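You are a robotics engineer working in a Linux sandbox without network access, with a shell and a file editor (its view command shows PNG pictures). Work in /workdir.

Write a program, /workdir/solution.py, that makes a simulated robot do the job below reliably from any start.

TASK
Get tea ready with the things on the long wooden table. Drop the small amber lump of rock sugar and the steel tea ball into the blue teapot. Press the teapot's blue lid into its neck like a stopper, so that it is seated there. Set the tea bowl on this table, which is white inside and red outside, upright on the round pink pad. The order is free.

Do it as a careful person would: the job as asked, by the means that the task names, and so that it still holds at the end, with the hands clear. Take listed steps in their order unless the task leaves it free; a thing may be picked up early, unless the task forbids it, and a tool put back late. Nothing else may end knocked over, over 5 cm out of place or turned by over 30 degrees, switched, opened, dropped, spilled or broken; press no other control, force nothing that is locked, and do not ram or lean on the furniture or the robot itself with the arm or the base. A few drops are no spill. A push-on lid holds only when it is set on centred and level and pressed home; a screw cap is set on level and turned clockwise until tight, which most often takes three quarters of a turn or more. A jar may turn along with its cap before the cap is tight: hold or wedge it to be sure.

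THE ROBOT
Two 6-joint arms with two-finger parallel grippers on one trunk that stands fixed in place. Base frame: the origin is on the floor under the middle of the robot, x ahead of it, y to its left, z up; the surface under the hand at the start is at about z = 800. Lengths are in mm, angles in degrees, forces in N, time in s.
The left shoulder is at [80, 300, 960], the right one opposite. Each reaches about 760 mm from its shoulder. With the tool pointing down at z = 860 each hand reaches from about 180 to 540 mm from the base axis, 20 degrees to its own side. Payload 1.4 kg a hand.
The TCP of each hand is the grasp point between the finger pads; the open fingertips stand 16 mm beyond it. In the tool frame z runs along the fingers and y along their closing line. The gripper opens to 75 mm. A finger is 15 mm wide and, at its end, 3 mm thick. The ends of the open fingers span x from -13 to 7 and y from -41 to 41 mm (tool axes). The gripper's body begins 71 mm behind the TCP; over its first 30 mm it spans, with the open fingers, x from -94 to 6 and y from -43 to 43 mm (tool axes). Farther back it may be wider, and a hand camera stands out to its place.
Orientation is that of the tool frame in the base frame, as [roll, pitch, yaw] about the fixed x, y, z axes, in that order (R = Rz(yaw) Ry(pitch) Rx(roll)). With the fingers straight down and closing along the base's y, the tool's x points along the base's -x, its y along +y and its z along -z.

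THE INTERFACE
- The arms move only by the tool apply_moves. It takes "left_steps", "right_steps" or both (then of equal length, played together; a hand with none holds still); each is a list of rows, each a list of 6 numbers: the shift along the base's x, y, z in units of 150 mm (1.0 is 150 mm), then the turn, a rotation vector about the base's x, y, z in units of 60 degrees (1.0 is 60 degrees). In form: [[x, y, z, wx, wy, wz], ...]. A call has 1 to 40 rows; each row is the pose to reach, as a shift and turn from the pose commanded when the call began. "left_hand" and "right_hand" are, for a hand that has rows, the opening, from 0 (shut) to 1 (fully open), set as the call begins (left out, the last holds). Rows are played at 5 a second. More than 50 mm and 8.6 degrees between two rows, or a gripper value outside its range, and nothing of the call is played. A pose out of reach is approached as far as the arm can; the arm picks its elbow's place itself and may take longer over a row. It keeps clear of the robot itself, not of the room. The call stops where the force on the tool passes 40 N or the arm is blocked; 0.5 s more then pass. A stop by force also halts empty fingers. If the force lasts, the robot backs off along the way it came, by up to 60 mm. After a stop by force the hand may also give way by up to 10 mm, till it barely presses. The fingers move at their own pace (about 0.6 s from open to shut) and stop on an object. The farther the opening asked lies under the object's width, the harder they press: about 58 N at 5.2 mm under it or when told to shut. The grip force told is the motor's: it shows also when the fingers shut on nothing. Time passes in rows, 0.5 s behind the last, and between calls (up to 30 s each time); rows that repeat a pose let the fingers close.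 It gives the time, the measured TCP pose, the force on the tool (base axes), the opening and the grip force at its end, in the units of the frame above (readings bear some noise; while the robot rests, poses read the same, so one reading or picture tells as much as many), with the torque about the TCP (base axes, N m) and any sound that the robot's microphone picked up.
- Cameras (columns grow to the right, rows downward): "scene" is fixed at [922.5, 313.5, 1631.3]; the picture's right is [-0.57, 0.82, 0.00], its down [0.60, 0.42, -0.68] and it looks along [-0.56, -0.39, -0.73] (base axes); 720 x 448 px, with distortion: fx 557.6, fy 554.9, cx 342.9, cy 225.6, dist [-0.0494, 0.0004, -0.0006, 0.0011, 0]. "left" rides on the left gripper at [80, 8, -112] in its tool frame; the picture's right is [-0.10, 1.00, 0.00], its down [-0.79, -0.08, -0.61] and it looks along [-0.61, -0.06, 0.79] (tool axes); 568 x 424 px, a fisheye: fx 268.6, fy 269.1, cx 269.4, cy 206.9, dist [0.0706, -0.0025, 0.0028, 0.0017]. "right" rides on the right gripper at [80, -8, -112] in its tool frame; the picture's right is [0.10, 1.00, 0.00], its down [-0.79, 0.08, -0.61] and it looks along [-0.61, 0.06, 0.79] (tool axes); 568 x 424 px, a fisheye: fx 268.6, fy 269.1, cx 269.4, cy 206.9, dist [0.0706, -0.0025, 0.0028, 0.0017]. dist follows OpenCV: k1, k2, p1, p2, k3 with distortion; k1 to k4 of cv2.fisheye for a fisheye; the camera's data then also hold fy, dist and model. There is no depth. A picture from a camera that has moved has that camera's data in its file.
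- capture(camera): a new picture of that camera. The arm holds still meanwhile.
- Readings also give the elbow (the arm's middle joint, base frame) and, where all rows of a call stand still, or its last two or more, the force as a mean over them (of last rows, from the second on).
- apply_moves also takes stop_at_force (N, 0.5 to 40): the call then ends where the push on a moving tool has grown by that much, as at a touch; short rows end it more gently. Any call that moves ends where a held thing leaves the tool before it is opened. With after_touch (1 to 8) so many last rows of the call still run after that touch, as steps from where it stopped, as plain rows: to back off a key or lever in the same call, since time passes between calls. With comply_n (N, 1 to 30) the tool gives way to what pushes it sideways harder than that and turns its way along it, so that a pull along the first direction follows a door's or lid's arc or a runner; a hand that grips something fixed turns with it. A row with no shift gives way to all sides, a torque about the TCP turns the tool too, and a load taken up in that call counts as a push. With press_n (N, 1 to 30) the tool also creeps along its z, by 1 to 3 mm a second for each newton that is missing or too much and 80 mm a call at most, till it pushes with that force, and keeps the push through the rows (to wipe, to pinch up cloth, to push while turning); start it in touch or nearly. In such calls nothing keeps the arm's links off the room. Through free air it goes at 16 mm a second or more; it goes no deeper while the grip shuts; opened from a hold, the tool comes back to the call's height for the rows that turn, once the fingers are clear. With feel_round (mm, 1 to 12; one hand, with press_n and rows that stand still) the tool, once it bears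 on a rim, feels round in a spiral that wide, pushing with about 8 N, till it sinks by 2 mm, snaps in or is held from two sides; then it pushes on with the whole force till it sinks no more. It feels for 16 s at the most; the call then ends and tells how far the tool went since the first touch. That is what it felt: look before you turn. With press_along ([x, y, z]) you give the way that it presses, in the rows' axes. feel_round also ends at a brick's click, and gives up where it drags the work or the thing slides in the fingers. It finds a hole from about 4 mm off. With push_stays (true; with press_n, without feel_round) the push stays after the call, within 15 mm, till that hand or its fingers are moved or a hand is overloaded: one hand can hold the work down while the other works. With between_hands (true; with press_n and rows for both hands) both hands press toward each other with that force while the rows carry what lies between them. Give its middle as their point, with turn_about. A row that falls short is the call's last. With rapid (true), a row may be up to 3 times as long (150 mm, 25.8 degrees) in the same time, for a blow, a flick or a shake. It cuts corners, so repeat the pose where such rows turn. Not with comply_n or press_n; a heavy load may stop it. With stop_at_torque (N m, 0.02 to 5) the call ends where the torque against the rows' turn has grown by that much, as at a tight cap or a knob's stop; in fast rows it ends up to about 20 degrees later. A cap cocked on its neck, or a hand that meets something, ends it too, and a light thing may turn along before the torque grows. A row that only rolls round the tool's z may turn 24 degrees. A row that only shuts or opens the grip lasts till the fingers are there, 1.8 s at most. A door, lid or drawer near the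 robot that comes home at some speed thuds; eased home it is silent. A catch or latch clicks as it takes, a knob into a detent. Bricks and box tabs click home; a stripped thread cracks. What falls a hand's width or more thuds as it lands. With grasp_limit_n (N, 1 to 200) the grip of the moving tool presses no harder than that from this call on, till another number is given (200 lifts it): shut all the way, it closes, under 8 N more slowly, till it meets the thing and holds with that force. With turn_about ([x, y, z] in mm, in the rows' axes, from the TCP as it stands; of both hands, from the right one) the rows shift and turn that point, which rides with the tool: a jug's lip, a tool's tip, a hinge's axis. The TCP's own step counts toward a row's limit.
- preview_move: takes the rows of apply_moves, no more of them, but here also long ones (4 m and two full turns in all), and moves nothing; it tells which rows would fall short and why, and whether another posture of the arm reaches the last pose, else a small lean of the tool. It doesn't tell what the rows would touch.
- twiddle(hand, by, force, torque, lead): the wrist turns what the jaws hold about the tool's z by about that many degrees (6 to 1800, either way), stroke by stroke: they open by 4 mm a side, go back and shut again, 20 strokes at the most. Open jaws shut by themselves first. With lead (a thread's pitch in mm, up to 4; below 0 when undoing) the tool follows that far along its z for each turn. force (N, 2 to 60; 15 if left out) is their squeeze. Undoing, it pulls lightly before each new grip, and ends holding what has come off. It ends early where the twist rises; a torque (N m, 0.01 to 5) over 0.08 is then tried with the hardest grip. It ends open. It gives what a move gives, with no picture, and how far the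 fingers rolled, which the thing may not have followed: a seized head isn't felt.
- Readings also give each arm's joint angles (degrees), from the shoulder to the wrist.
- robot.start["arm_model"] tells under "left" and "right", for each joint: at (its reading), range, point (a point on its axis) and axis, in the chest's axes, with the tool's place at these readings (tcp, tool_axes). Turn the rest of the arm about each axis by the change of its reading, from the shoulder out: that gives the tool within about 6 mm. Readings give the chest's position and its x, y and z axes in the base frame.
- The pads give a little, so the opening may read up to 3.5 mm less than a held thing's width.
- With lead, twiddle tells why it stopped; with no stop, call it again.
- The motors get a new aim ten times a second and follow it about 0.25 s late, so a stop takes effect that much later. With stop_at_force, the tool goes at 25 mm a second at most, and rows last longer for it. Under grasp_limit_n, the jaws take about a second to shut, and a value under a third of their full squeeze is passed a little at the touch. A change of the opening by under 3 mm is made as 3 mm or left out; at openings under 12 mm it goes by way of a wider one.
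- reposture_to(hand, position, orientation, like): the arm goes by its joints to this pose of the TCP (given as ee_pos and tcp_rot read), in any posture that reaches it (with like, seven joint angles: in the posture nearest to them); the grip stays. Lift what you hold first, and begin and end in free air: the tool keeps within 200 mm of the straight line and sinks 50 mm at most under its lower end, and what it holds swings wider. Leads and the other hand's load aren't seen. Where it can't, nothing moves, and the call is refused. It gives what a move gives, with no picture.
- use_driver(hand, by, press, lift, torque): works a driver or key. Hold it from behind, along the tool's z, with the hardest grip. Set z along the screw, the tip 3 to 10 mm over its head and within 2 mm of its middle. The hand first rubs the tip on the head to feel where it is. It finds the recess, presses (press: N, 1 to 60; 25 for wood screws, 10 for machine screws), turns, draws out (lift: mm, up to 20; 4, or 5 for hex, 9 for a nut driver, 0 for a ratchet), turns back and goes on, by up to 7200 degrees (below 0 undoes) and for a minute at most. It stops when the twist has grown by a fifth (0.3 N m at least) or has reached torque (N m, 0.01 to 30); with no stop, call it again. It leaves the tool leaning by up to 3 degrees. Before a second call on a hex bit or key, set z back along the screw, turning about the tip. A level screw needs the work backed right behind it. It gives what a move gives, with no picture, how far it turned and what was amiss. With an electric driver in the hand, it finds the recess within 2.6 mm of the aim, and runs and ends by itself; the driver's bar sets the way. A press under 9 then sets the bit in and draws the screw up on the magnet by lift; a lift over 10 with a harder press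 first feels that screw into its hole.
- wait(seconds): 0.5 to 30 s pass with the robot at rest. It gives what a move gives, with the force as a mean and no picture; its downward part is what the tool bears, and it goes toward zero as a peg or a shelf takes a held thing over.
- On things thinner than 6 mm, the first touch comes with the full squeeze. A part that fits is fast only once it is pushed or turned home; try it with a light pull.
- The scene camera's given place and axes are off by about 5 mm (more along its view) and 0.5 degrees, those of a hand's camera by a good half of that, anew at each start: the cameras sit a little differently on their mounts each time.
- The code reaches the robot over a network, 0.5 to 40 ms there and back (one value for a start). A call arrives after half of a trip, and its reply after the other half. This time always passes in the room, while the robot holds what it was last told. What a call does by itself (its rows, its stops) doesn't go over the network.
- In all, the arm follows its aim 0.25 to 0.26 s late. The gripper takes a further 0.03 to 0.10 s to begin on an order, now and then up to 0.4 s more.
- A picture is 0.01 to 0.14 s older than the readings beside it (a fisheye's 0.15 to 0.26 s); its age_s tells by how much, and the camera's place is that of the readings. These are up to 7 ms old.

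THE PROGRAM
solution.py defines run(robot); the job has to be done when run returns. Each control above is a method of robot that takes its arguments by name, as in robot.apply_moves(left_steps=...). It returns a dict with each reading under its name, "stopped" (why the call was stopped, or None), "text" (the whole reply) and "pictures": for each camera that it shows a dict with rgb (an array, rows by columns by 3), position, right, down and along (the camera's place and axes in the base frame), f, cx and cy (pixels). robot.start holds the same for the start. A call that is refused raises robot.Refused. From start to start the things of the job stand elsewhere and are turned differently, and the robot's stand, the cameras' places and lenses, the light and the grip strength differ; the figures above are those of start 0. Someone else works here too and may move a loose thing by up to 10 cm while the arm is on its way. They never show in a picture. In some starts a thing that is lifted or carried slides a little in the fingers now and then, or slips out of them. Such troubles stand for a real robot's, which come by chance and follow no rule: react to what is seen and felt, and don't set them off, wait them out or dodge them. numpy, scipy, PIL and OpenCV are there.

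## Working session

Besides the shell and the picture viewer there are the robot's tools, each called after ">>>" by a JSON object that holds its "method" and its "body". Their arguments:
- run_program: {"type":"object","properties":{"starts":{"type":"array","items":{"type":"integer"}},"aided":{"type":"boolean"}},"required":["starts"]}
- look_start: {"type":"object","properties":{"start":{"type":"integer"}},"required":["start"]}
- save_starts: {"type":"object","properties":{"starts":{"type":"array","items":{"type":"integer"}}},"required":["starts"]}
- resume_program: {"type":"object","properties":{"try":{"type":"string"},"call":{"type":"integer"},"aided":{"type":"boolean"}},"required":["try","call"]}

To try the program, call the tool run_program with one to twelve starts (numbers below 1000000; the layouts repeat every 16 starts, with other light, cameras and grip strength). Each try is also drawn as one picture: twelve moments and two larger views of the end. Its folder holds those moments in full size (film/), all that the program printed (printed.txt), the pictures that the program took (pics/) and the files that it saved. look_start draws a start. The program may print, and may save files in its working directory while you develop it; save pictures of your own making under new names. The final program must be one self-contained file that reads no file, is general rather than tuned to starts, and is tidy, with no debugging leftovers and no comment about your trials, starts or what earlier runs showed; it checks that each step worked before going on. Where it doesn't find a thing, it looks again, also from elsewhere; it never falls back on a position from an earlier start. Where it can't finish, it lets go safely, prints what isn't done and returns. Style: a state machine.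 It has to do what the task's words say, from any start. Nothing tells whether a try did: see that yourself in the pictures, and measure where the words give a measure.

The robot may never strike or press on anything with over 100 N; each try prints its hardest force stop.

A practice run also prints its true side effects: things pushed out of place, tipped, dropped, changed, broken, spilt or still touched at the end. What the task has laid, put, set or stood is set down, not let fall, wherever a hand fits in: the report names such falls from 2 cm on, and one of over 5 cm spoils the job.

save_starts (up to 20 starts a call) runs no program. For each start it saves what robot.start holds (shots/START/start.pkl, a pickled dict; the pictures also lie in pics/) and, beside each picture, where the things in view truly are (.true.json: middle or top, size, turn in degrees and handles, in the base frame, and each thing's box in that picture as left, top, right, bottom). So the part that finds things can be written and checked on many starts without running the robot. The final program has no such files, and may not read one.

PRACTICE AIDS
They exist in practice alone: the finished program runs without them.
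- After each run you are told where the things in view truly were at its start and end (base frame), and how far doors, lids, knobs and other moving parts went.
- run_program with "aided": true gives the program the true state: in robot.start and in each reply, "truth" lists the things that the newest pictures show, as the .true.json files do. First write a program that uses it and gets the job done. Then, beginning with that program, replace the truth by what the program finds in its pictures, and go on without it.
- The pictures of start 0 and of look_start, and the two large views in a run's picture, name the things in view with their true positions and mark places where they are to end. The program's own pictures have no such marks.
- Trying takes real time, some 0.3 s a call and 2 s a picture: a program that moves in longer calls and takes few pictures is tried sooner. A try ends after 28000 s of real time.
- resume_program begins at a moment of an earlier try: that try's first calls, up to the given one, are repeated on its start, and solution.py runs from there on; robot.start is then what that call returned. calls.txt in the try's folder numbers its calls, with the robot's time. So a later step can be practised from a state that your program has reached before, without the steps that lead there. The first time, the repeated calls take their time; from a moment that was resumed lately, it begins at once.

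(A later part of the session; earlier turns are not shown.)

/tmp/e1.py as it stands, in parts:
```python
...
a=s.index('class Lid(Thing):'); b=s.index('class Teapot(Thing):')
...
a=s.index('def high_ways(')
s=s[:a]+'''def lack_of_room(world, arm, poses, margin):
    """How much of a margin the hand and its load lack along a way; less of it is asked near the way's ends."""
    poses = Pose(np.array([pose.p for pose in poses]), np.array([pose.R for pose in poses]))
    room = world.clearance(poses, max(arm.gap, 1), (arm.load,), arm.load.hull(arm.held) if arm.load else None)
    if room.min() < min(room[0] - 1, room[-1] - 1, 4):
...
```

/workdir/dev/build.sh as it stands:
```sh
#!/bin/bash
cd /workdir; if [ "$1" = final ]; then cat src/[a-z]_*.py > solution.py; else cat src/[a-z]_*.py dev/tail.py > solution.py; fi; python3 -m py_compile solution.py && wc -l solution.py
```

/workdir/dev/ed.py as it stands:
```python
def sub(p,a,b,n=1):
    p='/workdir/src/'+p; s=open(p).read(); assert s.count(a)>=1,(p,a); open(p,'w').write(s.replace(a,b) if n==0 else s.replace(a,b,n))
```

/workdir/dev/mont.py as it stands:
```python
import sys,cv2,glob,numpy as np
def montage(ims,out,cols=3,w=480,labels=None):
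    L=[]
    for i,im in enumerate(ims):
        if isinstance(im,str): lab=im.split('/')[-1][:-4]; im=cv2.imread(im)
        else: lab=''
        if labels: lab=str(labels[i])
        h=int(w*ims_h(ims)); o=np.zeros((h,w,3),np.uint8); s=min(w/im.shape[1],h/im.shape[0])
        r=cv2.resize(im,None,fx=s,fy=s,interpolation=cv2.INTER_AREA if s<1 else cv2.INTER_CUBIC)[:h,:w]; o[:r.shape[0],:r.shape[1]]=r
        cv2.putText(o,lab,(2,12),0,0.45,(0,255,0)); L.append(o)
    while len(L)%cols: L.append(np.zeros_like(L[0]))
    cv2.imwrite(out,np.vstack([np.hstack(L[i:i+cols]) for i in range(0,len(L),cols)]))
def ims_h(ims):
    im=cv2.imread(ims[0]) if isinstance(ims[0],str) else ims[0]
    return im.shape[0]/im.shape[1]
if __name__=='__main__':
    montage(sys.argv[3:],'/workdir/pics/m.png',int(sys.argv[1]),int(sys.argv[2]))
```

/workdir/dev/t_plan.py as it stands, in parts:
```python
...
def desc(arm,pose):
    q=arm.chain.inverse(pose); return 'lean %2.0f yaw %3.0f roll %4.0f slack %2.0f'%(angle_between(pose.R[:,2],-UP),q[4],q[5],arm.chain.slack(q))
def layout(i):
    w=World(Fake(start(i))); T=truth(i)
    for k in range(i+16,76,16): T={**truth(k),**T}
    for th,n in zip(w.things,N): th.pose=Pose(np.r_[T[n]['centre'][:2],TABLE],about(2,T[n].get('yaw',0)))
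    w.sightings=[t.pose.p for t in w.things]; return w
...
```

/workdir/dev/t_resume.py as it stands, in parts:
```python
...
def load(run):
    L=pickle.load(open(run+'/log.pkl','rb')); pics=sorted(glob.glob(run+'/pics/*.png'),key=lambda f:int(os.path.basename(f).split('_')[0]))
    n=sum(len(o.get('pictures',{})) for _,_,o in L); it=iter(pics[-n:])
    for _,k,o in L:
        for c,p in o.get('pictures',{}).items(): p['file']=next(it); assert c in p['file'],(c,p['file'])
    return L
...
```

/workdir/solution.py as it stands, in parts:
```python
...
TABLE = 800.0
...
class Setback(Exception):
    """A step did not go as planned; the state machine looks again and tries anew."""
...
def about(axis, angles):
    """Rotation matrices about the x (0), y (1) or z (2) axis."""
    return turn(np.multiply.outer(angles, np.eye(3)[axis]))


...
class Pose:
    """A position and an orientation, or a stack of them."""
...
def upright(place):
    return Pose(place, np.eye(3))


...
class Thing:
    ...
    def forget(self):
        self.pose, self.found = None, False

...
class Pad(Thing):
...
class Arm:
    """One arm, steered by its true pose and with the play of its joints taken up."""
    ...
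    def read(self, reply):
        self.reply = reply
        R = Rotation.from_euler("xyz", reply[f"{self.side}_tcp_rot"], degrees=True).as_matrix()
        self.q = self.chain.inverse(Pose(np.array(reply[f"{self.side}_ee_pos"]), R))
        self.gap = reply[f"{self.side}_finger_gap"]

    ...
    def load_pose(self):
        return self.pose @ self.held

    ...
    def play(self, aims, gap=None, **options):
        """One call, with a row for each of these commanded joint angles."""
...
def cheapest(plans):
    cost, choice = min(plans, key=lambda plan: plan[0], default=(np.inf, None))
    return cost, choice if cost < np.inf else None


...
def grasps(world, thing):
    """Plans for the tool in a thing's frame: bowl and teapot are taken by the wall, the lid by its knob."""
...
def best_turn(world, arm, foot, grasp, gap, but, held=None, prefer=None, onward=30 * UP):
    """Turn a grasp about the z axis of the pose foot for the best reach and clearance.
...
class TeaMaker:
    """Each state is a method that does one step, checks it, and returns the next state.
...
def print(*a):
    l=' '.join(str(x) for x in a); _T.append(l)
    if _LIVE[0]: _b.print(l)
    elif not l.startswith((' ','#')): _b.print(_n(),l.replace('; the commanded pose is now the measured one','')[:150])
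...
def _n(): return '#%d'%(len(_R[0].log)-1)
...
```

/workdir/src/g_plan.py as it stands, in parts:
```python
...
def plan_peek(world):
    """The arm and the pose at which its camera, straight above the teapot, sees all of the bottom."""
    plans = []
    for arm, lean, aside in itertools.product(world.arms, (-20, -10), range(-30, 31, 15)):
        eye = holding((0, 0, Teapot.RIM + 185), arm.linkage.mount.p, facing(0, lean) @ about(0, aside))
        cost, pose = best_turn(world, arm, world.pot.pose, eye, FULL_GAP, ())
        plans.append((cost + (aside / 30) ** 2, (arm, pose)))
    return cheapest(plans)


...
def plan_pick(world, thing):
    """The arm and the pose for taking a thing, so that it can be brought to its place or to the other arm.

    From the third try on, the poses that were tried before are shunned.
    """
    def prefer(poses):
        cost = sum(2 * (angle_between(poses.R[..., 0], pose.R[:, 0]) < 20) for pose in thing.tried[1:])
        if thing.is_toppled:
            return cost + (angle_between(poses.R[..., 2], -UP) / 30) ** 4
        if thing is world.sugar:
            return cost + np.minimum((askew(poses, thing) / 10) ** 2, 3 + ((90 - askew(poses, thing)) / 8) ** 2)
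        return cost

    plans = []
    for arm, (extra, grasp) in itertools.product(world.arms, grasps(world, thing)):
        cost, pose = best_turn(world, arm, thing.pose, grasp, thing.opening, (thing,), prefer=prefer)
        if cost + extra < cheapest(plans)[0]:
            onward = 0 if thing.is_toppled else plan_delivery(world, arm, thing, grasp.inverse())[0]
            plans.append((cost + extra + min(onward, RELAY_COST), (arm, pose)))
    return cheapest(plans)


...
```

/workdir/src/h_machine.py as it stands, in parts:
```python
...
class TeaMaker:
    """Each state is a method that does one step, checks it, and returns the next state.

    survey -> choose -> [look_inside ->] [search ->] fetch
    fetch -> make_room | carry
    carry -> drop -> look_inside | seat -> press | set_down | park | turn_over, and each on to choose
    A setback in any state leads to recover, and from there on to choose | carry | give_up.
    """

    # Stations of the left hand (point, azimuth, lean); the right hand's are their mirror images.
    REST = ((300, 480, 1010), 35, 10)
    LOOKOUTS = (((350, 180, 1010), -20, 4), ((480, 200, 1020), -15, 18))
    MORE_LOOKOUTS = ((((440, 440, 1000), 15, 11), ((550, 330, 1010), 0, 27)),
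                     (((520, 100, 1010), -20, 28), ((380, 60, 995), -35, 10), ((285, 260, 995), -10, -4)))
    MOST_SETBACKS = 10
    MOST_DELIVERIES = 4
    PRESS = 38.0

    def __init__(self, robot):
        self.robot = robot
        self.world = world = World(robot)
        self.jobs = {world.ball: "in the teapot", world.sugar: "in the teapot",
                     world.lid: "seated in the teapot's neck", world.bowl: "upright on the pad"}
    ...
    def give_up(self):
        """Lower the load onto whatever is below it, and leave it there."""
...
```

View /workdir/runs/052_start4012/film.png

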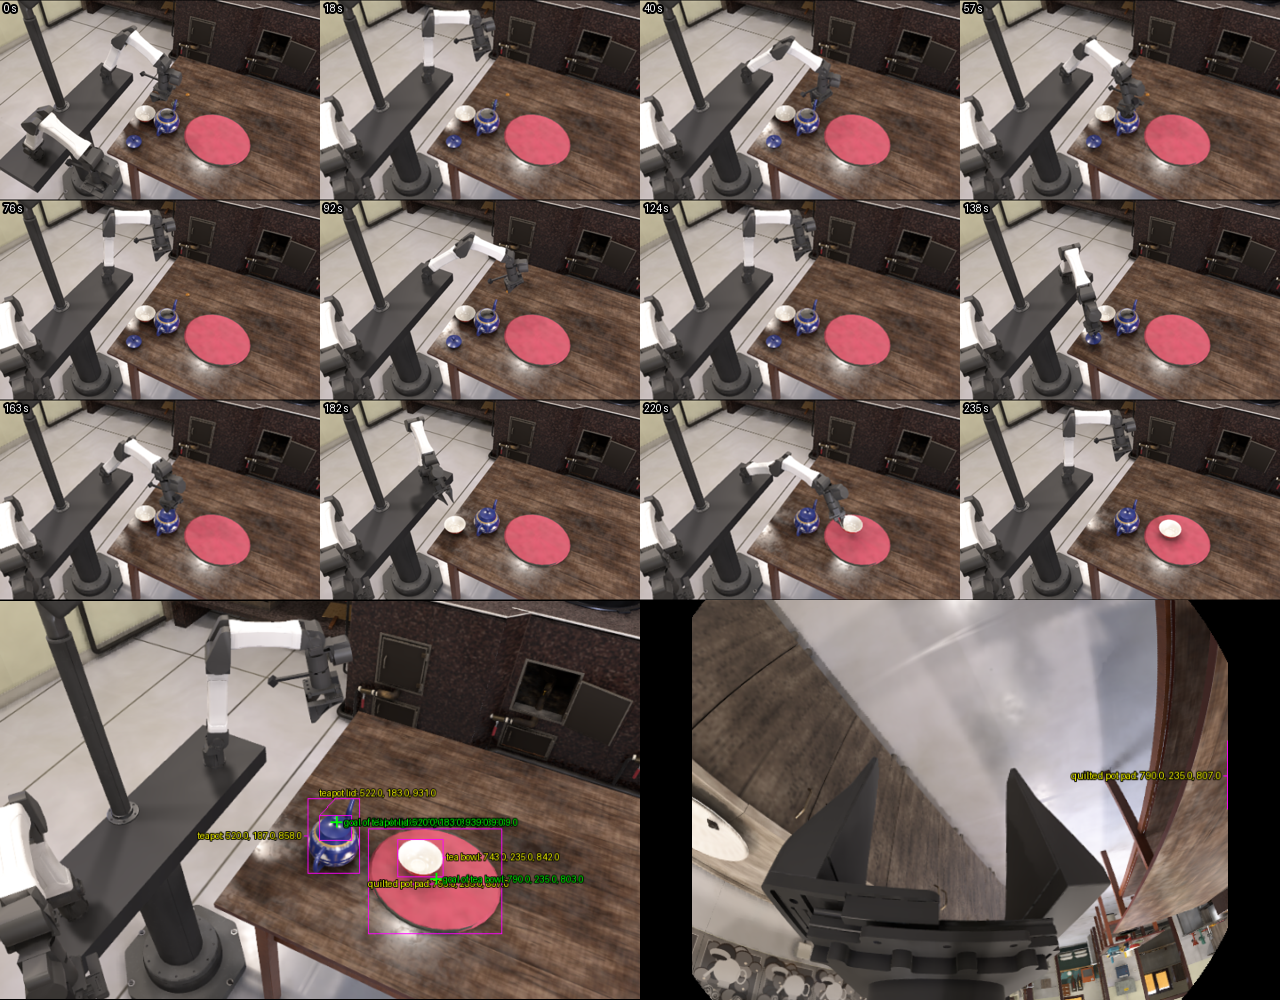

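```bash
cd /workdir && cat > dev/inject2.py <<'EOF'

# ---- dev only: lose ball and sugar once, late in the carry; stop after them ----
_rng=np.random.default_rng(int(abs(__import__('os').getpid())))
_todo={'tea ball':1,'sugar':1}
_follow=Arm.follow
def _lossy(self,path,stride,gap=None):
    if self.load and stride==28 and _todo.get(self.load.name) and len(path)>6:
        _todo[self.load.name]-=1; n=int(len(path)*_rng.uniform(.55,1))+1
        _follow(self,path[:max(n,2)],stride,gap); print(_n(),'INJECT',self.load.name,'at',self.load_pose.p)
        self.play([self.aim]*3,self.gap+9); self.play([self.aim]*6,0)
        raise Setback('injected loss')
    _follow(self,path,stride,gap)
Arm.follow=_lossy
_survey=TeaMaker.survey
def survey(self):
    _survey(self); w=self.world
    del self.jobs[w.bowl]; del self.jobs[w.lid]
    return self.choose
TeaMaker.survey=survey
EOF
dev/build.sh && cat dev/inject2.py >> solution.py
```

```text
1889 solution.py
```

>>> {"method": "run_program", "body": {"starts": [2,3,5,8,11,13], "aided": true}}

```text
start 2: the program ran to its end; ended at 439 s after 215 calls; force stops 0; side effects: tea ball on the floor; picture: runs/053_start2/film.png
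truly, at the start (base frame, mm): rock sugar lump middle [438.0, 73.0, 808.0], turned 68.0 degrees; teapot middle [466.0, -118.0, 858.0], turned -96.0 degrees; filled tea ball middle [292.0, 78.0, 832.0], turned 172.0 degrees; teapot lid middle [571.0, -446.0, 827.0], turned -96.0 degrees; tea bowl middle [318.0, -95.0, 827.0], turned 86.0 degrees; quilted pot pad middle [740.0, -215.0, 807.0]
truly, at the end (base frame, mm): teapot middle [463.0, -51.0, 858.0], turned -97.0 degrees; teapot lid middle [571.0, -446.0, 827.0], turned -96.0 degrees; tea bowl middle [318.0, -95.0, 827.0], turned 86.0 degrees; quilted pot pad middle [740.0, -215.0, 807.0]
#27 Setback: injected loss
#71 Setback: the tea ball is nowhere to be seen
#88 Setback: injected loss
#173 Setback: the tea ball is nowhere to be seen
#214 Setback: the tea ball is nowhere to be seen
#215 Not done: the tea ball is not known to be in the teapot.
#215 END calls 216 cpu 81 MB 371

start 3: the program ran to its end; ended at 514 s after 208 calls; force stops 0; side effects: none; picture: runs/053_start3/film.png
truly, at the start (base frame, mm): rock sugar lump middle [587.0, 213.0, 808.0], turned 61.0 degrees; teapot middle [446.0, 46.0, 858.0], turned 89.0 degrees; filled tea ball middle [477.0, 294.0, 832.0], turned -102.0 degrees; teapot lid middle [451.0, -220.0, 827.0], turned -122.0 degrees; tea bowl middle [290.0, 90.0, 827.0], turned 90.0 degrees; quilted pot pad middle [690.0, -15.0, 807.0]
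truly, at the end (base frame, mm): teapot middle [446.0, 46.0, 858.0], turned 89.0 degrees; filled tea ball middle [786.0, 383.0, 821.0], turned -89.0 degrees; teapot lid middle [451.0, -220.0, 827.0], turned -122.0 degrees; tea bowl middle [290.0, 90.0, 827.0], turned 90.0 degrees; quilted pot pad middle [690.0, -15.0, 807.0]
#28 Setback: injected loss
#48 Setback: no hand can take the tea ball
#65 Setback: no hand can take the tea ball
#79 Setback: injected loss
#105 Setback: no hand can take the tea ball
#122 Setback: no hand can take the tea ball
#139 Setback: no hand can take the tea ball
#156 Setback: no hand can take the tea ball
#173 Setback: no hand can take the tea ball
#190 Setback: no hand can take the tea ball
#207 Setback: no hand can take the tea ball
#208 Not done: the tea ball is not known to be in the teapot.
#208 END calls 209 cpu 75 MB 384

start 5: the program ran to its end; ended at 292 s after 135 calls; force stops 0; side effects: none; picture: runs/053_start5/film.png
truly, at the start (base frame, mm): rock sugar lump middle [477.0, 270.0, 808.0], turned -93.0 degrees; teapot middle [420.0, 29.0, 858.0], turned 90.0 degrees; filled tea ball middle [399.0, 262.0, 832.0], turned 36.0 degrees; teapot lid middle [445.0, -259.0, 827.0], turned 44.0 degrees; tea bowl middle [269.0, -73.0, 827.0], turned 171.0 degrees; quilted pot pad middle [690.0, -65.0, 807.0]
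truly, at the end (base frame, mm): rock sugar lump middle [443.0, -1.0, 817.0], turned 140.0 degrees; teapot middle [421.0, 29.0, 858.0], turned 88.0 degrees; filled tea ball middle [404.0, 53.0, 835.0], turned 150.0 degrees; teapot lid middle [445.0, -259.0, 827.0], turned 44.0 degrees; tea bowl middle [269.0, -73.0, 827.0], turned 171.0 degrees; quilted pot pad middle [690.0, -65.0, 807.0]
#27 Setback: injected loss
#89 Setback: injected loss
#135 END calls 136 cpu 41 MB 323

start 8: the program ran to its end; ended at 213 s after 100 calls; force stops 0; side effects: none; picture: runs/053_start8/film.png
truly, at the start (base frame, mm): rock sugar lump middle [559.0, 279.0, 808.0], turned -59.0 degrees; teapot middle [470.0, 75.0, 858.0], turned 90.0 degrees; filled tea ball middle [453.0, 267.0, 832.0], turned 100.0 degrees; teapot lid middle [446.0, -112.0, 827.0], turned 163.0 degrees; tea bowl middle [328.0, 91.0, 827.0], turned 100.0 degrees; quilted pot pad middle [740.0, 85.0, 807.0]
truly, at the end (base frame, mm): rock sugar lump middle [473.0, 68.0, 815.0], turned 39.0 degrees; teapot middle [470.0, 74.0, 858.0], turned 90.0 degrees; filled tea ball middle [480.0, 38.0, 833.0], turned -1.0 degrees; teapot lid middle [446.0, -112.0, 827.0], turned 163.0 degrees; tea bowl middle [328.0, 91.0, 827.0], turned 100.0 degrees; quilted pot pad middle [740.0, 85.0, 807.0]
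#32 Setback: injected loss
#90 Setback: injected loss
#100 END calls 101 cpu 30 MB 284

start 11: the program ran to its end; ended at 549 s after 226 calls; force stops 0; side effects: none; picture: runs/053_start11/film.png
truly, at the start (base frame, mm): rock sugar lump middle [411.0, 401.0, 808.0], turned 82.0 degrees; teapot middle [420.0, 95.0, 858.0], turned 90.0 degrees; filled tea ball middle [407.0, 293.0, 832.0], turned -11.0 degrees; teapot lid middle [455.0, -95.0, 827.0], turned 0.0 degrees; tea bowl middle [267.0, 78.0, 827.0], turned 80.0 degrees; quilted pot pad middle [690.0, -15.0, 807.0]
truly, at the end (base frame, mm): rock sugar lump middle [607.0, 75.0, 823.0], turned -51.0 degrees; teapot middle [420.0, 95.0, 858.0], turned 90.0 degrees; teapot lid middle [455.0, -95.0, 827.0], turned 0.0 degrees; tea bowl middle [267.0, 78.0, 827.0], turned 80.0 degrees; quilted pot pad middle [690.0, -15.0, 807.0]
#28 Setback: injected loss
#87 Setback: injected loss
#105 Setback: no hand can take the sugar
#120 Setback: no hand can take the sugar
#135 Setback: no hand can take the sugar
#150 Setback: no hand can take the sugar
#165 Setback: no hand can take the sugar
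#180 Setback: no hand can take the sugar
#195 Setback: no hand can take the sugar
#210 Setback: no hand can take the sugar
#225 Setback: no hand can take the sugar
#226 Not done: the sugar is not known to be in the teapot.
#226 END calls 227 cpu 79 MB 402

start 13: the program ran to its end; ended at 407 s after 187 calls; force stops 0; side effects: tea ball on the floor; picture: runs/053_start13/film.png
truly, at the start (base frame, mm): rock sugar lump middle [508.0, 69.0, 808.0], turned -145.0 degrees; teapot middle [482.0, -121.0, 858.0], turned 87.0 degrees; filled tea ball middle [350.0, -33.0, 832.0], turned 117.0 degrees; teapot lid middle [517.0, -410.0, 827.0], turned 29.0 degrees; tea bowl middle [318.0, -164.0, 827.0], turned -78.0 degrees; quilted pot pad middle [740.0, -115.0, 807.0]
truly, at the end (base frame, mm): teapot middle [457.0, -75.0, 858.0], turned 86.0 degrees; teapot lid middle [517.0, -410.0, 827.0], turned 29.0 degrees; tea bowl middle [318.0, -164.0, 827.0], turned -78.0 degrees; quilted pot pad middle [740.0, -115.0, 807.0]
#28 Setback: injected loss
#74 Setback: the tea ball is nowhere to be seen
#91 Setback: injected loss
#143 Setback: the tea ball is nowhere to be seen
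#186 Setback: the tea ball is nowhere to be seen
#187 Not done: the tea ball is not known to be in the teapot.
#187 END calls 188 cpu 73 MB 363
```

```bash
cd /workdir && dev/build.sh; grep -n "locate sugar" runs/053_start11/trace.txt | tail -3 | cut -c1-200; cat > /tmp/sp.py <<'EOF'
exec(open('/workdir/dev/t_plan.py').read().split("if __name__")[0])
w=layout(11); w.ball.pose=None
for p in ([607,75,815],[607,150,815],[600,-100,815],[570,-15,815],[640,100,815]):
  w.sugar.pose=Pose(np.array(p,float),about(2,-51))
  for but in ((w.sugar,),(w.sugar,w.pad),(w.sugar,w.pad,w.pot)):
    r=cheapest((c+e,(a,pose)) for a in w.arms for e,g in grasps(w,w.sugar) for c,pose in [best_turn(w,a,w.sugar.pose,g,47,but)])
    print(p,len(but),'%.1f'%r[0],r[1] and (r[1][0].side,desc(*r[1])))
EOF
python3 /tmp/sp.py
```

```text
1889 solution.py
115:   #195 locate sugar 5 True [607.   81.8 814.8]   (0.86 0.75 4.0)
124:   #210 locate sugar 5 True [606.5  81.9 815.4]   (0.86 0.68 4.0)
133:   #225 locate sugar 5 True [606.4  81.9 815.1]   (0.86 0.66 4.0)
[607, 75, 815] 1 inf None
[607, 75, 815] 2 2.6 ('left', 'lean 33 yaw  14 roll   22 slack 11')
[607, 75, 815] 3 2.2 ('left', 'lean 33 yaw  -1 roll   -1 slack 13')
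[607, 150, 815] 1 2.9 ('left', 'lean 28 yaw  15 roll   30 slack 11')
[607, 150, 815] 2 1.9 ('left', 'lean 28 yaw   8 roll   15 slack 13')
[607, 150, 815] 3 1.6 ('left', 'lean 28 yaw   0 roll    1 slack 14')
[600, -100, 815] 1 inf None
[600, -100, 815] 2 1.9 ('right', 'lean 28 yaw  -2 roll   -3 slack 11')
[600, -100, 815] 3 1.9 ('right', 'lean 28 yaw  -2 roll   -3 slack 11')
[570, -15, 815] 1 inf None
[570, -15, 815] 2 2.5 ('right', 'lean 28 yaw   0 roll    0 slack  9')
[570, -15, 815] 3 2.4 ('left', 'lean 33 yaw  -0 roll   -1 slack 11')
[640, 100, 815] 1 inf None
[640, 100, 815] 2 3.0 ('left', 'lean 38 yaw   8 roll   11 slack 13')
[640, 100, 815] 3 2.8 ('left', 'lean 38 yaw   1 roll    2 slack 13')
```

```bash
cd /workdir && cat > /tmp/e12.py <<'EOF'
exec(open('/workdir/dev/ed.py').read())
sub('g_plan.py','''    From the third try on, the poses that were tried before are shunned.
''','''    From the third try on, the poses that were tried before are shunned.  For sugar that has fallen
    onto the pad, the fingertips have to come as near to that as they otherwise do to the table.
''')
sub('g_plan.py','''    plans = []
    for arm, (extra, grasp) in itertools.product(world.arms, grasps(world, thing)):
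        cost, pose = best_turn(world, arm, thing.pose, grasp, thing.opening, (thing,), prefer=prefer)''','''    plans = []
    but = (thing, world.pad) if thing is world.sugar and thing.pose.p[2] > TABLE + Pad.TOP / 2 else (thing,)
    for arm, (extra, grasp) in itertools.product(world.arms, grasps(world, thing)):
        cost, pose = best_turn(world, arm, thing.pose, grasp, thing.opening, but, prefer=prefer)''')
EOF
python3 /tmp/e12.py && cat > dev/x_sugar.py <<'EOF'

# ---- dev only: resume with a fallen sugar lump ----
_survey=TeaMaker.survey
def survey(self):
    _survey(self); w=self.world
    self.done|={w.ball}; w.ball.forget()
    w.sugar.forget(); w.sugar.tried=[upright(np.zeros(3))]
    return self.choose
TeaMaker.survey=survey
EOF
dev/build.sh && cat dev/x_sugar.py >> solution.py; grep -n "STATE" runs/053_start11/trace.txt | sed -n 12,26p
```

```text
1891 solution.py
37:#61 STATE drop tea ball
41:#70 STATE look_inside tea ball
44:#72 STATE choose tea ball
45:#74 STATE fetch sugar
50:#82 STATE carry sugar
51:#84 STATE drop sugar
54:#87 STATE recover sugar
56:#89 STATE choose sugar
57:#91 STATE look_inside sugar
60:#94 STATE search sugar
62:#105 STATE fetch sugar
64:#105 STATE recover sugar
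65:#105 STATE choose sugar
66:#106 STATE look_inside sugar
69:#109 STATE search sugar
```

>>> {"method": "resume_program", "body": {"try": "053_start11", "call": 105}}

```text
start 11: the program ran to its end; ended at 442 s after 116 calls; force stops 0; side effects: none; picture: runs/054_start11/film.png
truly, at the start (base frame, mm): rock sugar lump middle [411.0, 401.0, 808.0], turned 82.0 degrees; teapot middle [420.0, 95.0, 858.0], turned 90.0 degrees; filled tea ball middle [407.0, 293.0, 832.0], turned -11.0 degrees; teapot lid middle [455.0, -95.0, 827.0], turned 0.0 degrees; tea bowl middle [267.0, 78.0, 827.0], turned 80.0 degrees; quilted pot pad middle [690.0, -15.0, 807.0]
truly, at the end (base frame, mm): teapot middle [420.0, 94.0, 858.0], turned 90.0 degrees; teapot lid middle [421.0, 90.0, 931.0], turned 4.0 degrees; tea bowl middle [678.0, -21.0, 842.0], turned 21.0 degrees; quilted pot pad middle [690.0, -15.0, 807.0]
resumed True ['scene']
#113 END calls 114 cpu 31 MB 360
```

```bash
cd /workdir && cat > /tmp/e13.py <<'EOF'
exec(open('/workdir/dev/ed.py').read())
sub('h_machine.py','''    survey -> choose -> [look_inside ->] [search ->] fetch
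    fetch -> make_room | carry
    carry -> drop -> look_inside | seat -> press | set_down | park | turn_over, and each on to choose
    A setback in any state leads to recover, and from there on to choose | carry | give_up.
''','''    survey       -> choose
    choose       -> fetch | search | look_inside | the end
    search       -> fetch
    fetch        -> carry | make_room
    carry        -> drop | seat | set_down | park | turn_over
    drop         -> look_inside
    look_inside  -> choose | search
    seat         -> press
    set_down     -> choose | carry
    press, make_room, park, turn_over, give_up -> choose
    a setback in any state -> recover -> choose | carry | give_up | survey
''')
EOF
python3 /tmp/e13.py; dev/build.sh final; awk 'length>120' solution.py; python3 -m pyflakes solution.py 2>&1 | head; grep -n -i "open(\|pickle\|truth\|start [0-9]\|debug\|trial\|TODO\|earlier run" solution.py; grep -n "#" solution.py | grep -v -- "-----"; grep -n "print(" solution.py; python3 - <<'EOF'
import ast,re,collections
src=open('/workdir/solution.py').read(); t=ast.parse(src)
defs=[n.name for n in ast.walk(t) if isinstance(n,(ast.FunctionDef,ast.ClassDef))]
for n in ast.walk(t):
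    if isinstance(n,(ast.Module,ast.ClassDef)):
        for s in n.body:
            if isinstance(s,ast.Assign):
                for x in ast.walk(s.targets[0]):
                    if isinstance(x,ast.Name): defs.append(x.id)
print('unused',[d for d in set(defs) if len(re.findall(r'\b'+d+r'\b',src))<2])
for f in ast.walk(t):
    if isinstance(f,ast.FunctionDef):
        st={x.id for x in ast.walk(f) if isinstance(x,ast.Name) and isinstance(x.ctx,ast.Store)}|{a.arg for a in f.args.args}
        ld={x.id for x in ast.walk(f) if isinstance(x,ast.Name) and isinstance(x.ctx,ast.Load)}
        u=st-ld-{'_','self'}
        if u: print(f.name,u)
EOF
```

```text
1829 solution.py
python3.13: No module named pyflakes
1499:        todo = [thing for thing in self.jobs
1501:        if world.lid in todo and (world.ball in todo or world.sugar in todo):
1502:            todo.remove(world.lid)
1503:        return min(todo, key=lambda thing: self.setbacks[thing] // 3, default=None)
29:# Geometry
158:# Kinematics
240:# Pictures
389:# The hands' true poses, from the table's grain
649:# The things and their outlines
958:# Moving an arm
1078:# What is known of the table
1226:# Choosing poses and routes.  A plan is (cost, pose); one that cannot be done costs infinitely much.
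1438:# The state machine
1457:    # Stations of the left hand (point, azimuth, lean); the right hand's are their mirror images.
1490:    # Helpers
1608:    # States
1483:                print(f"Setback: {setback}")
1488:                print(f"Not done: the {thing.name} is not known to be {place}.")
unused ['__matmul__', '__getitem__']
refine {'spread'}
```

>>> {"method": "run_program", "body": {"starts": [5008,5009,5010,5011,5012,5013]}}

```text
start 5008: the program ran to its end; ended at 237 s after 133 calls; force stops 0; side effects: none; picture: runs/055_start5008/film.png
truly, at the start (base frame, mm): rock sugar lump middle [497.0, 245.0, 808.0], turned -77.0 degrees; teapot middle [492.0, 55.0, 858.0], turned -89.0 degrees; filled tea ball middle [381.0, 189.0, 832.0], turned 103.0 degrees; teapot lid middle [406.0, -188.0, 827.0], turned 71.0 degrees; tea bowl middle [327.0, 73.0, 827.0], turned 141.0 degrees; quilted pot pad middle [740.0, -115.0, 807.0]
truly, at the end (base frame, mm): teapot middle [492.0, 55.0, 858.0], turned -89.0 degrees; teapot lid middle [492.0, 60.0, 931.0], turned 97.0 degrees; tea bowl middle [731.0, -111.0, 842.0], turned 80.0 degrees; quilted pot pad middle [740.0, -115.0, 807.0]
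Setback: the tea ball has moved

start 5009: the program ran to its end; ended at 247 s after 141 calls; force stops 0; side effects: none; picture: runs/055_start5009/film.png
truly, at the start (base frame, mm): rock sugar lump middle [526.0, 119.0, 808.0], turned -22.0 degrees; teapot middle [470.0, -130.0, 858.0], turned 90.0 degrees; filled tea ball middle [427.0, 188.0, 832.0], turned 170.0 degrees; teapot lid middle [489.0, -327.0, 827.0], turned 50.0 degrees; tea bowl middle [337.0, -71.0, 827.0], turned -90.0 degrees; quilted pot pad middle [740.0, -115.0, 807.0]
truly, at the end (base frame, mm): rock sugar lump middle [464.0, -207.0, 815.0], turned -43.0 degrees; teapot middle [446.0, -215.0, 858.0], turned 90.0 degrees; teapot lid middle [447.0, -219.0, 931.0], turned -31.0 degrees; tea bowl middle [729.0, -120.0, 842.0], turned -100.0 degrees; quilted pot pad middle [740.0, -115.0, 807.0]

start 5010: the program ran to its end; ended at 218 s after 130 calls; force stops 0; side effects: none; picture: runs/055_start5010/film.png
truly, at the start (base frame, mm): rock sugar lump middle [438.0, 73.0, 808.0], turned 68.0 degrees; teapot middle [466.0, -118.0, 858.0], turned -96.0 degrees; filled tea ball middle [292.0, 78.0, 832.0], turned 172.0 degrees; teapot lid middle [571.0, -446.0, 827.0], turned -96.0 degrees; tea bowl middle [318.0, -95.0, 827.0], turned 86.0 degrees; quilted pot pad middle [740.0, -215.0, 807.0]
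truly, at the end (base frame, mm): rock sugar lump middle [438.0, -123.0, 814.0], turned -86.0 degrees; teapot middle [466.0, -117.0, 858.0], turned -96.0 degrees; teapot lid middle [464.0, -114.0, 931.0], turned -50.0 degrees; tea bowl middle [732.0, -217.0, 842.0], turned 41.0 degrees; quilted pot pad middle [740.0, -215.0, 807.0]

start 5011: the program ran to its end; ended at 290 s after 176 calls; force stops 0; side effects: none; picture: runs/055_start5011/film.png
truly, at the start (base frame, mm): rock sugar lump middle [587.0, 213.0, 808.0], turned 61.0 degrees; teapot middle [446.0, 46.0, 858.0], turned 89.0 degrees; filled tea ball middle [477.0, 294.0, 832.0], turned -102.0 degrees; teapot lid middle [451.0, -220.0, 827.0], turned -122.0 degrees; tea bowl middle [290.0, 90.0, 827.0], turned 90.0 degrees; quilted pot pad middle [690.0, -15.0, 807.0]
truly, at the end (base frame, mm): teapot middle [446.0, 46.0, 858.0], turned 89.0 degrees; teapot lid middle [444.0, 43.0, 931.0], turned -51.0 degrees; tea bowl middle [680.0, -23.0, 842.0], turned 39.0 degrees; quilted pot pad middle [690.0, -15.0, 807.0]
Setback: something holds the right hand back
Setback: the lid does not sit right

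start 5012: the program ran to its end; ended at 220 s after 136 calls; force stops 0; side effects: none; picture: runs/055_start5012/film.png
truly, at the start (base frame, mm): rock sugar lump middle [656.0, 36.0, 808.0], turned 118.0 degrees; teapot middle [520.0, -254.0, 858.0], turned 90.0 degrees; filled tea ball middle [424.0, -67.0, 832.0], turned 21.0 degrees; teapot lid middle [416.0, -463.0, 827.0], turned -119.0 degrees; tea bowl middle [390.0, -258.0, 827.0], turned 90.0 degrees; quilted pot pad middle [790.0, -265.0, 807.0]
truly, at the end (base frame, mm): rock sugar lump middle [492.0, -263.0, 814.0], turned 146.0 degrees; teapot middle [521.0, -254.0, 858.0], turned 90.0 degrees; filled tea ball middle [555.0, -246.0, 836.0], turned -16.0 degrees; teapot lid middle [519.0, -259.0, 931.0], turned -85.0 degrees; tea bowl middle [734.0, -273.0, 842.0], turned 112.0 degrees; quilted pot pad middle [790.0, -265.0, 807.0]
Setback: the tea bowl does not sit right

start 5013: the program ran to its end; ended at 251 s after 145 calls; force stops 0; side effects: none; picture: runs/055_start5013/film.png
truly, at the start (base frame, mm): rock sugar lump middle [477.0, 270.0, 808.0], turned -93.0 degrees; teapot middle [420.0, 29.0, 858.0], turned 90.0 degrees; filled tea ball middle [399.0, 262.0, 832.0], turned 36.0 degrees; teapot lid middle [445.0, -259.0, 827.0], turned 44.0 degrees; tea bowl middle [269.0, -73.0, 827.0], turned 171.0 degrees; quilted pot pad middle [690.0, -65.0, 807.0]
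truly, at the end (base frame, mm): rock sugar lump middle [391.0, 34.0, 815.0], turned -12.0 degrees; teapot middle [420.0, 29.0, 858.0], turned 90.0 degrees; filled tea ball middle [453.0, 12.0, 836.0], turned 12.0 degrees; teapot lid middle [418.0, 25.0, 931.0], turned 76.0 degrees; tea bowl middle [684.0, -61.0, 843.0], turned 101.0 degrees; quilted pot pad middle [690.0, -65.0, 807.0]
Setback: the lid has moved
```

```bash
cd /workdir; cp solution.py old/solution_055_final.py; ls runs/055_start5011 runs/055_start5011/film; cat runs/055_start5011/printed.txt; awk '{printf "%s:%s:%s  ",$1,$2,substr($4,1,1)} END{print ""}' runs/055_start5011/calls.txt; ls runs/055_start5011/pics | grep png | tr '\n' ' '
```

```text
runs/055_start5011:
calls.txt
film
film.png
pics
printed.txt
solution.py

runs/055_start5011/film:
00_0s.png
01_19s.png
02_41s.png
03_62s.png
04_86s.png
05_106s.png
06_129s.png
07_159s.png
08_190s.png
09_214s.png
10_251s.png
11_290s.png
Setback: something holds the right hand back
Setback: the lid does not sit right
1:1.8:a  2:3.5:a  3:5.5:a  4:5.5:c  5:7.3:a  6:7.3:c  7:10.9:a  8:12.9:a  9:12.9:c  10:14.9:a  11:14.9:c  12:18.5:a  13:18.5:c  14:25.6:c  15:30.6:a  16:30.6:c  17:32.8:a  18:32.9:c  19:34.8:a  20:34.9:c  21:39.2:a  22:40.7:a  23:40.7:c  24:40.9:c  25:46.5:a  26:46.5:c  27:48.6:a  28:49.9:a  29:50.0:c  30:52.1:a  31:53.4:a  32:55.5:a  33:61.7:a  34:61.7:c  35:67.1:a  36:71.8:a  37:71.8:c  38:80.5:a  39:80.5:c  40:82.6:a  41:83.5:a  42:83.6:c  43:85.6:a  44:85.6:c  45:86.9:a  46:91.4:a  47:92.9:a  48:93.0:c  49:93.0:c  50:99.5:a  51:104.1:a  52:104.1:c  53:106.2:a  54:107.6:a  55:107.6:c  56:109.7:a  57:111.0:a  58:113.1:a  59:119.2:a  60:119.2:c  61:124.5:a  62:129.1:a  63:129.1:c  64:132.5:a  65:132.5:c  66:134.7:a  67:134.7:c  68:136.8:a  69:137.7:a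  70:137.7:c  71:140.5:a  72:142.1:a  73:142.1:c  74:142.2:c  75:147.7:a  76:147.7:c  77:149.7:a  78:150.6:a  79:151.5:a  80:152.7:a  81:152.7:c  82:154.1:a  83:154.2:c  84:156.9:a  85:158.8:a  86:160.3:a  87:162.2:a  88:163.3:a  89:164.5:a  90:165.4:a  91:165.4:c  92:165.5:c  93:170.4:a  94:171.8:a  95:173.5:a  96:175.0:a  97:176.4:a  98:176.4:c  99:177.9:a  100:179.2:a  101:179.3:c  102:179.4:c  103:182.8:a  104:183.9:a  105:185.8:a  106:185.9:c  107:187.7:a  108:190.0:a  109:190.0:c  110:195.0:a  111:195.1:c  112:200.6:a  113:200.7:c  114:202.6:a  115:203.6:a  116:203.6:c  117:205.5:a  118:206.4:a  119:207.4:a  120:208.3:a  121:208.3:c  122:209.4:a  123:212.5:a  124:214.1:a  125:214.1:c  126:214.2:c  127:218.3:a  128:221.4:a  129:224.2:a  130:224.2:c  131:225.7:a  132:227.4:a  133:227.4:c  134:229.2:a  135:231.6:a  136:231.6:c  137:237.0:a  138:237.0:c  139:243.1:a  140:243.1:c  141:245.2:a  142:245.2:c  143:247.1:a  144:247.2:c  145:249.9:a  146:251.4:a  147:251.4:c  148:251.5:c  149:256.0:a  150:256.0:c  151:257.8:a  152:258.7:a  153:259.7:a  154:259.7:c  155:261.4:a  156:262.4:a  157:263.3:a  158:264.2:a  159:264.2:c  160:266.1:a  161:267.0:a  162:267.9:a  163:268.8:a  164:269.8:a  165:271.3:a  166:271.3:c  167:274.2:a  168:276.3:a  169:278.5:a  170:280.6:a  171:280.6:c  172:282.8:a  173:285.1:a  174:285.2:c  175:290.4:a  176:290.4:c  
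000_left.png 000_right.png 000_scene.png 005_left.png 007_left.png 011_right.png 013_right.png 016_scene.png 017_scene.png 019_left.png 022_left.png 024_left.png 028_scene.png 029_left.png 032_left.png 035_left.png 042_left.png 046_scene.png 049_left.png 052_left.png 055_left.png 060_scene.png 061_left.png 065_left.png 069_left.png 076_left.png 080_scene.png 082_right.png 084_right.png 088_right.png 091_scene.png 092_right.png 094_right.png 100_right.png 102_right.png 111_scene.png 112_right.png 119_right.png 122_scene.png 123_right.png 127_right.png 131_right.png 133_scene.png 135_right.png 138_right.png 144_right.png 148_scene.png 149_right.png 153_right.png 157_right.png 160_right.png 162_scene.png 164_left.png 166_left.png 168_left.png 172_scene.png 173_left.png 175_left.png 179_left.png 184_left.png 192_left.png 198_left.png 201_left.png 203_scene.png 
```

View /workdir/runs/055_start5009/film.png

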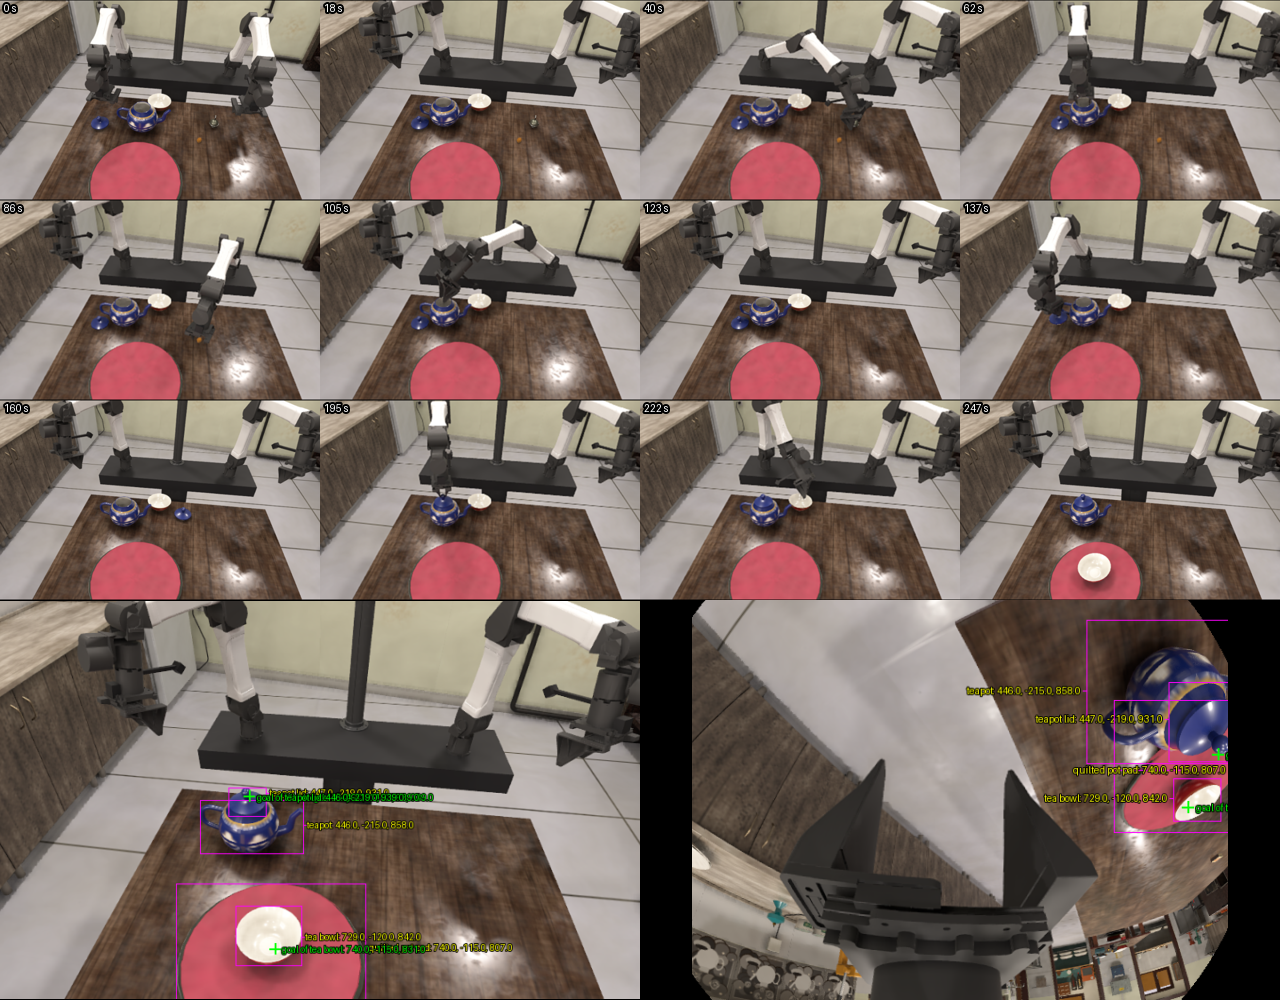

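View /workdir/runs/055_start5011/film.png

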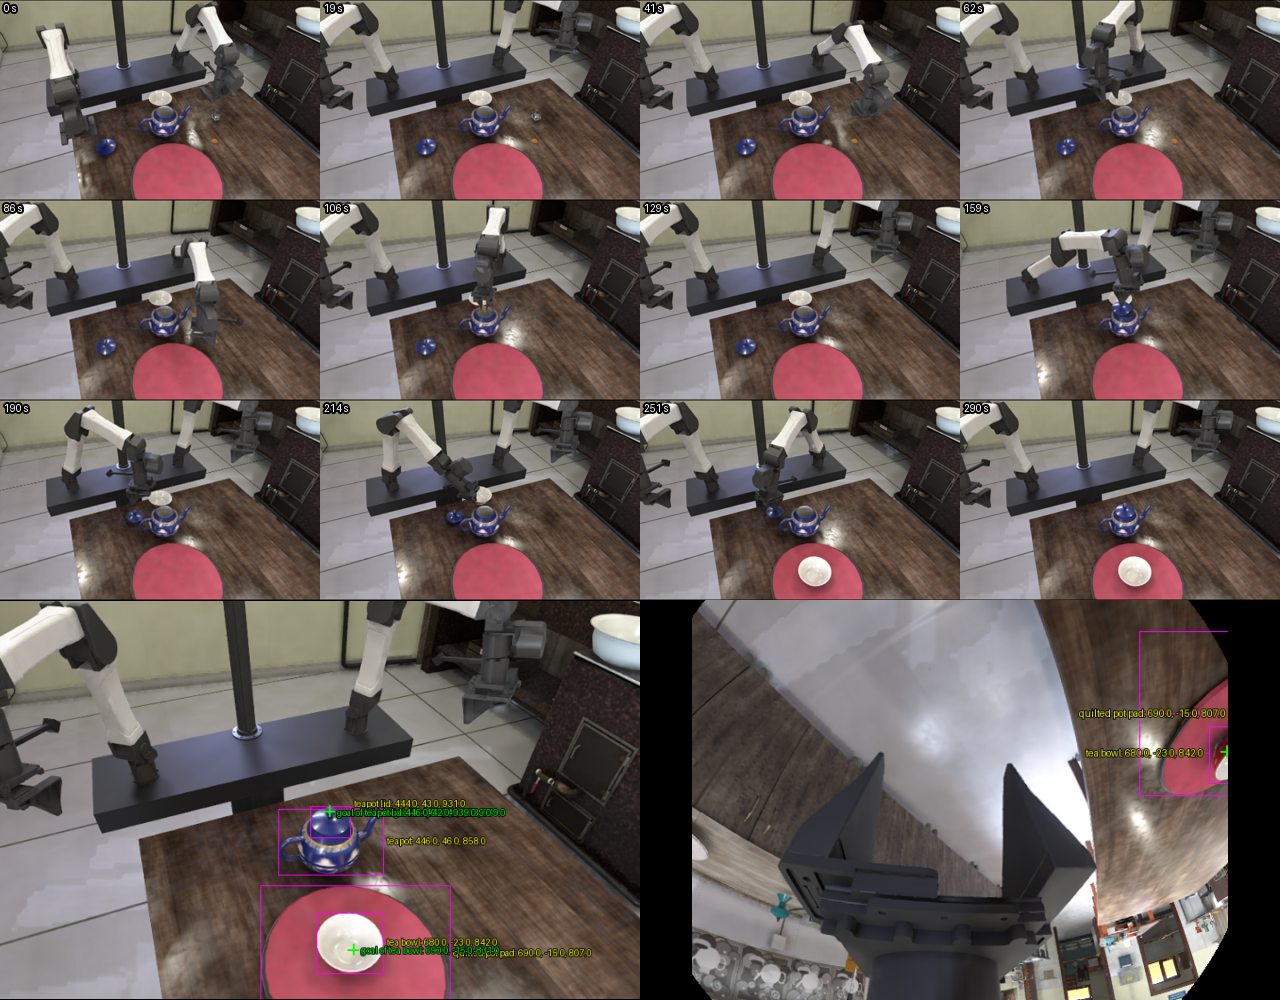

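```bash
cd /workdir && python3 - <<'EOF'
import sys; sys.path.insert(0,'dev')
import cv2,numpy as np
from mont import montage
n='088_right 092_right 094_right 100_right 102_right 112_right 119_right 123_right'.split()
ims=[(255*(cv2.imread(f'runs/055_start5011/pics/{a}.png')/255.)**.75).astype(np.uint8)[40:330,100:460] for a in n]
montage(ims,'pics/m.png',4,480,n)
EOF
sed -n 73,100p runs/055_start5011/calls.txt | cut -c1-100 | head -3
```

```text
73 142.1 s capture
74 142.2 s capture
75 147.7 s apply_moves
```

View /workdir/pics/m.png

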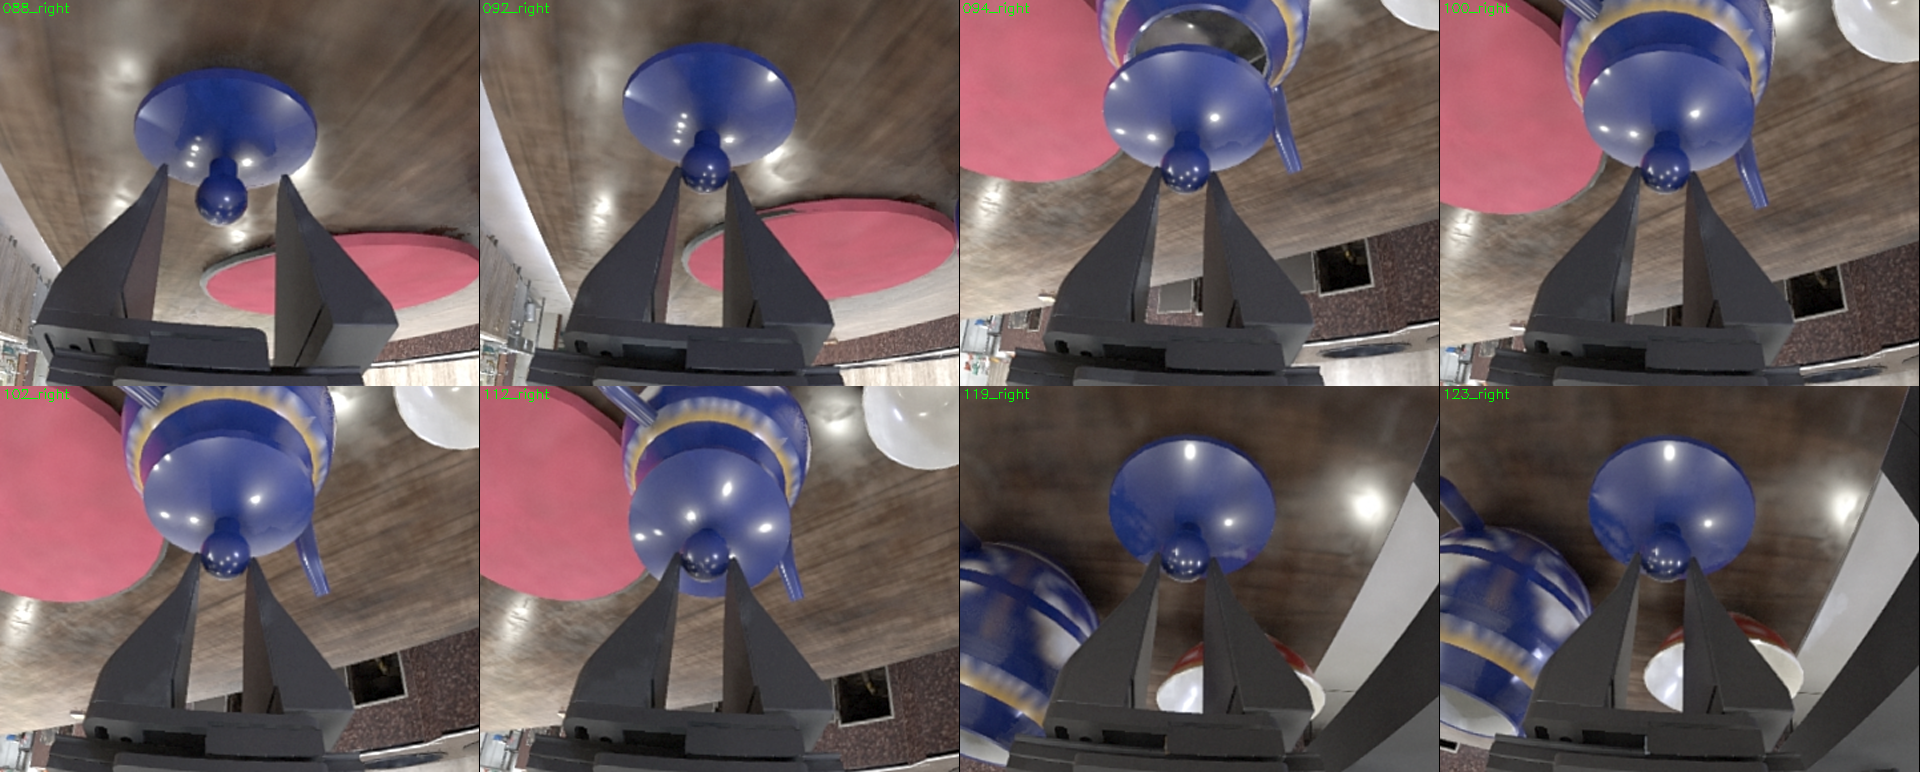

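```bash
cd /workdir && dev/build.sh
```

```text
1898 solution.py
```

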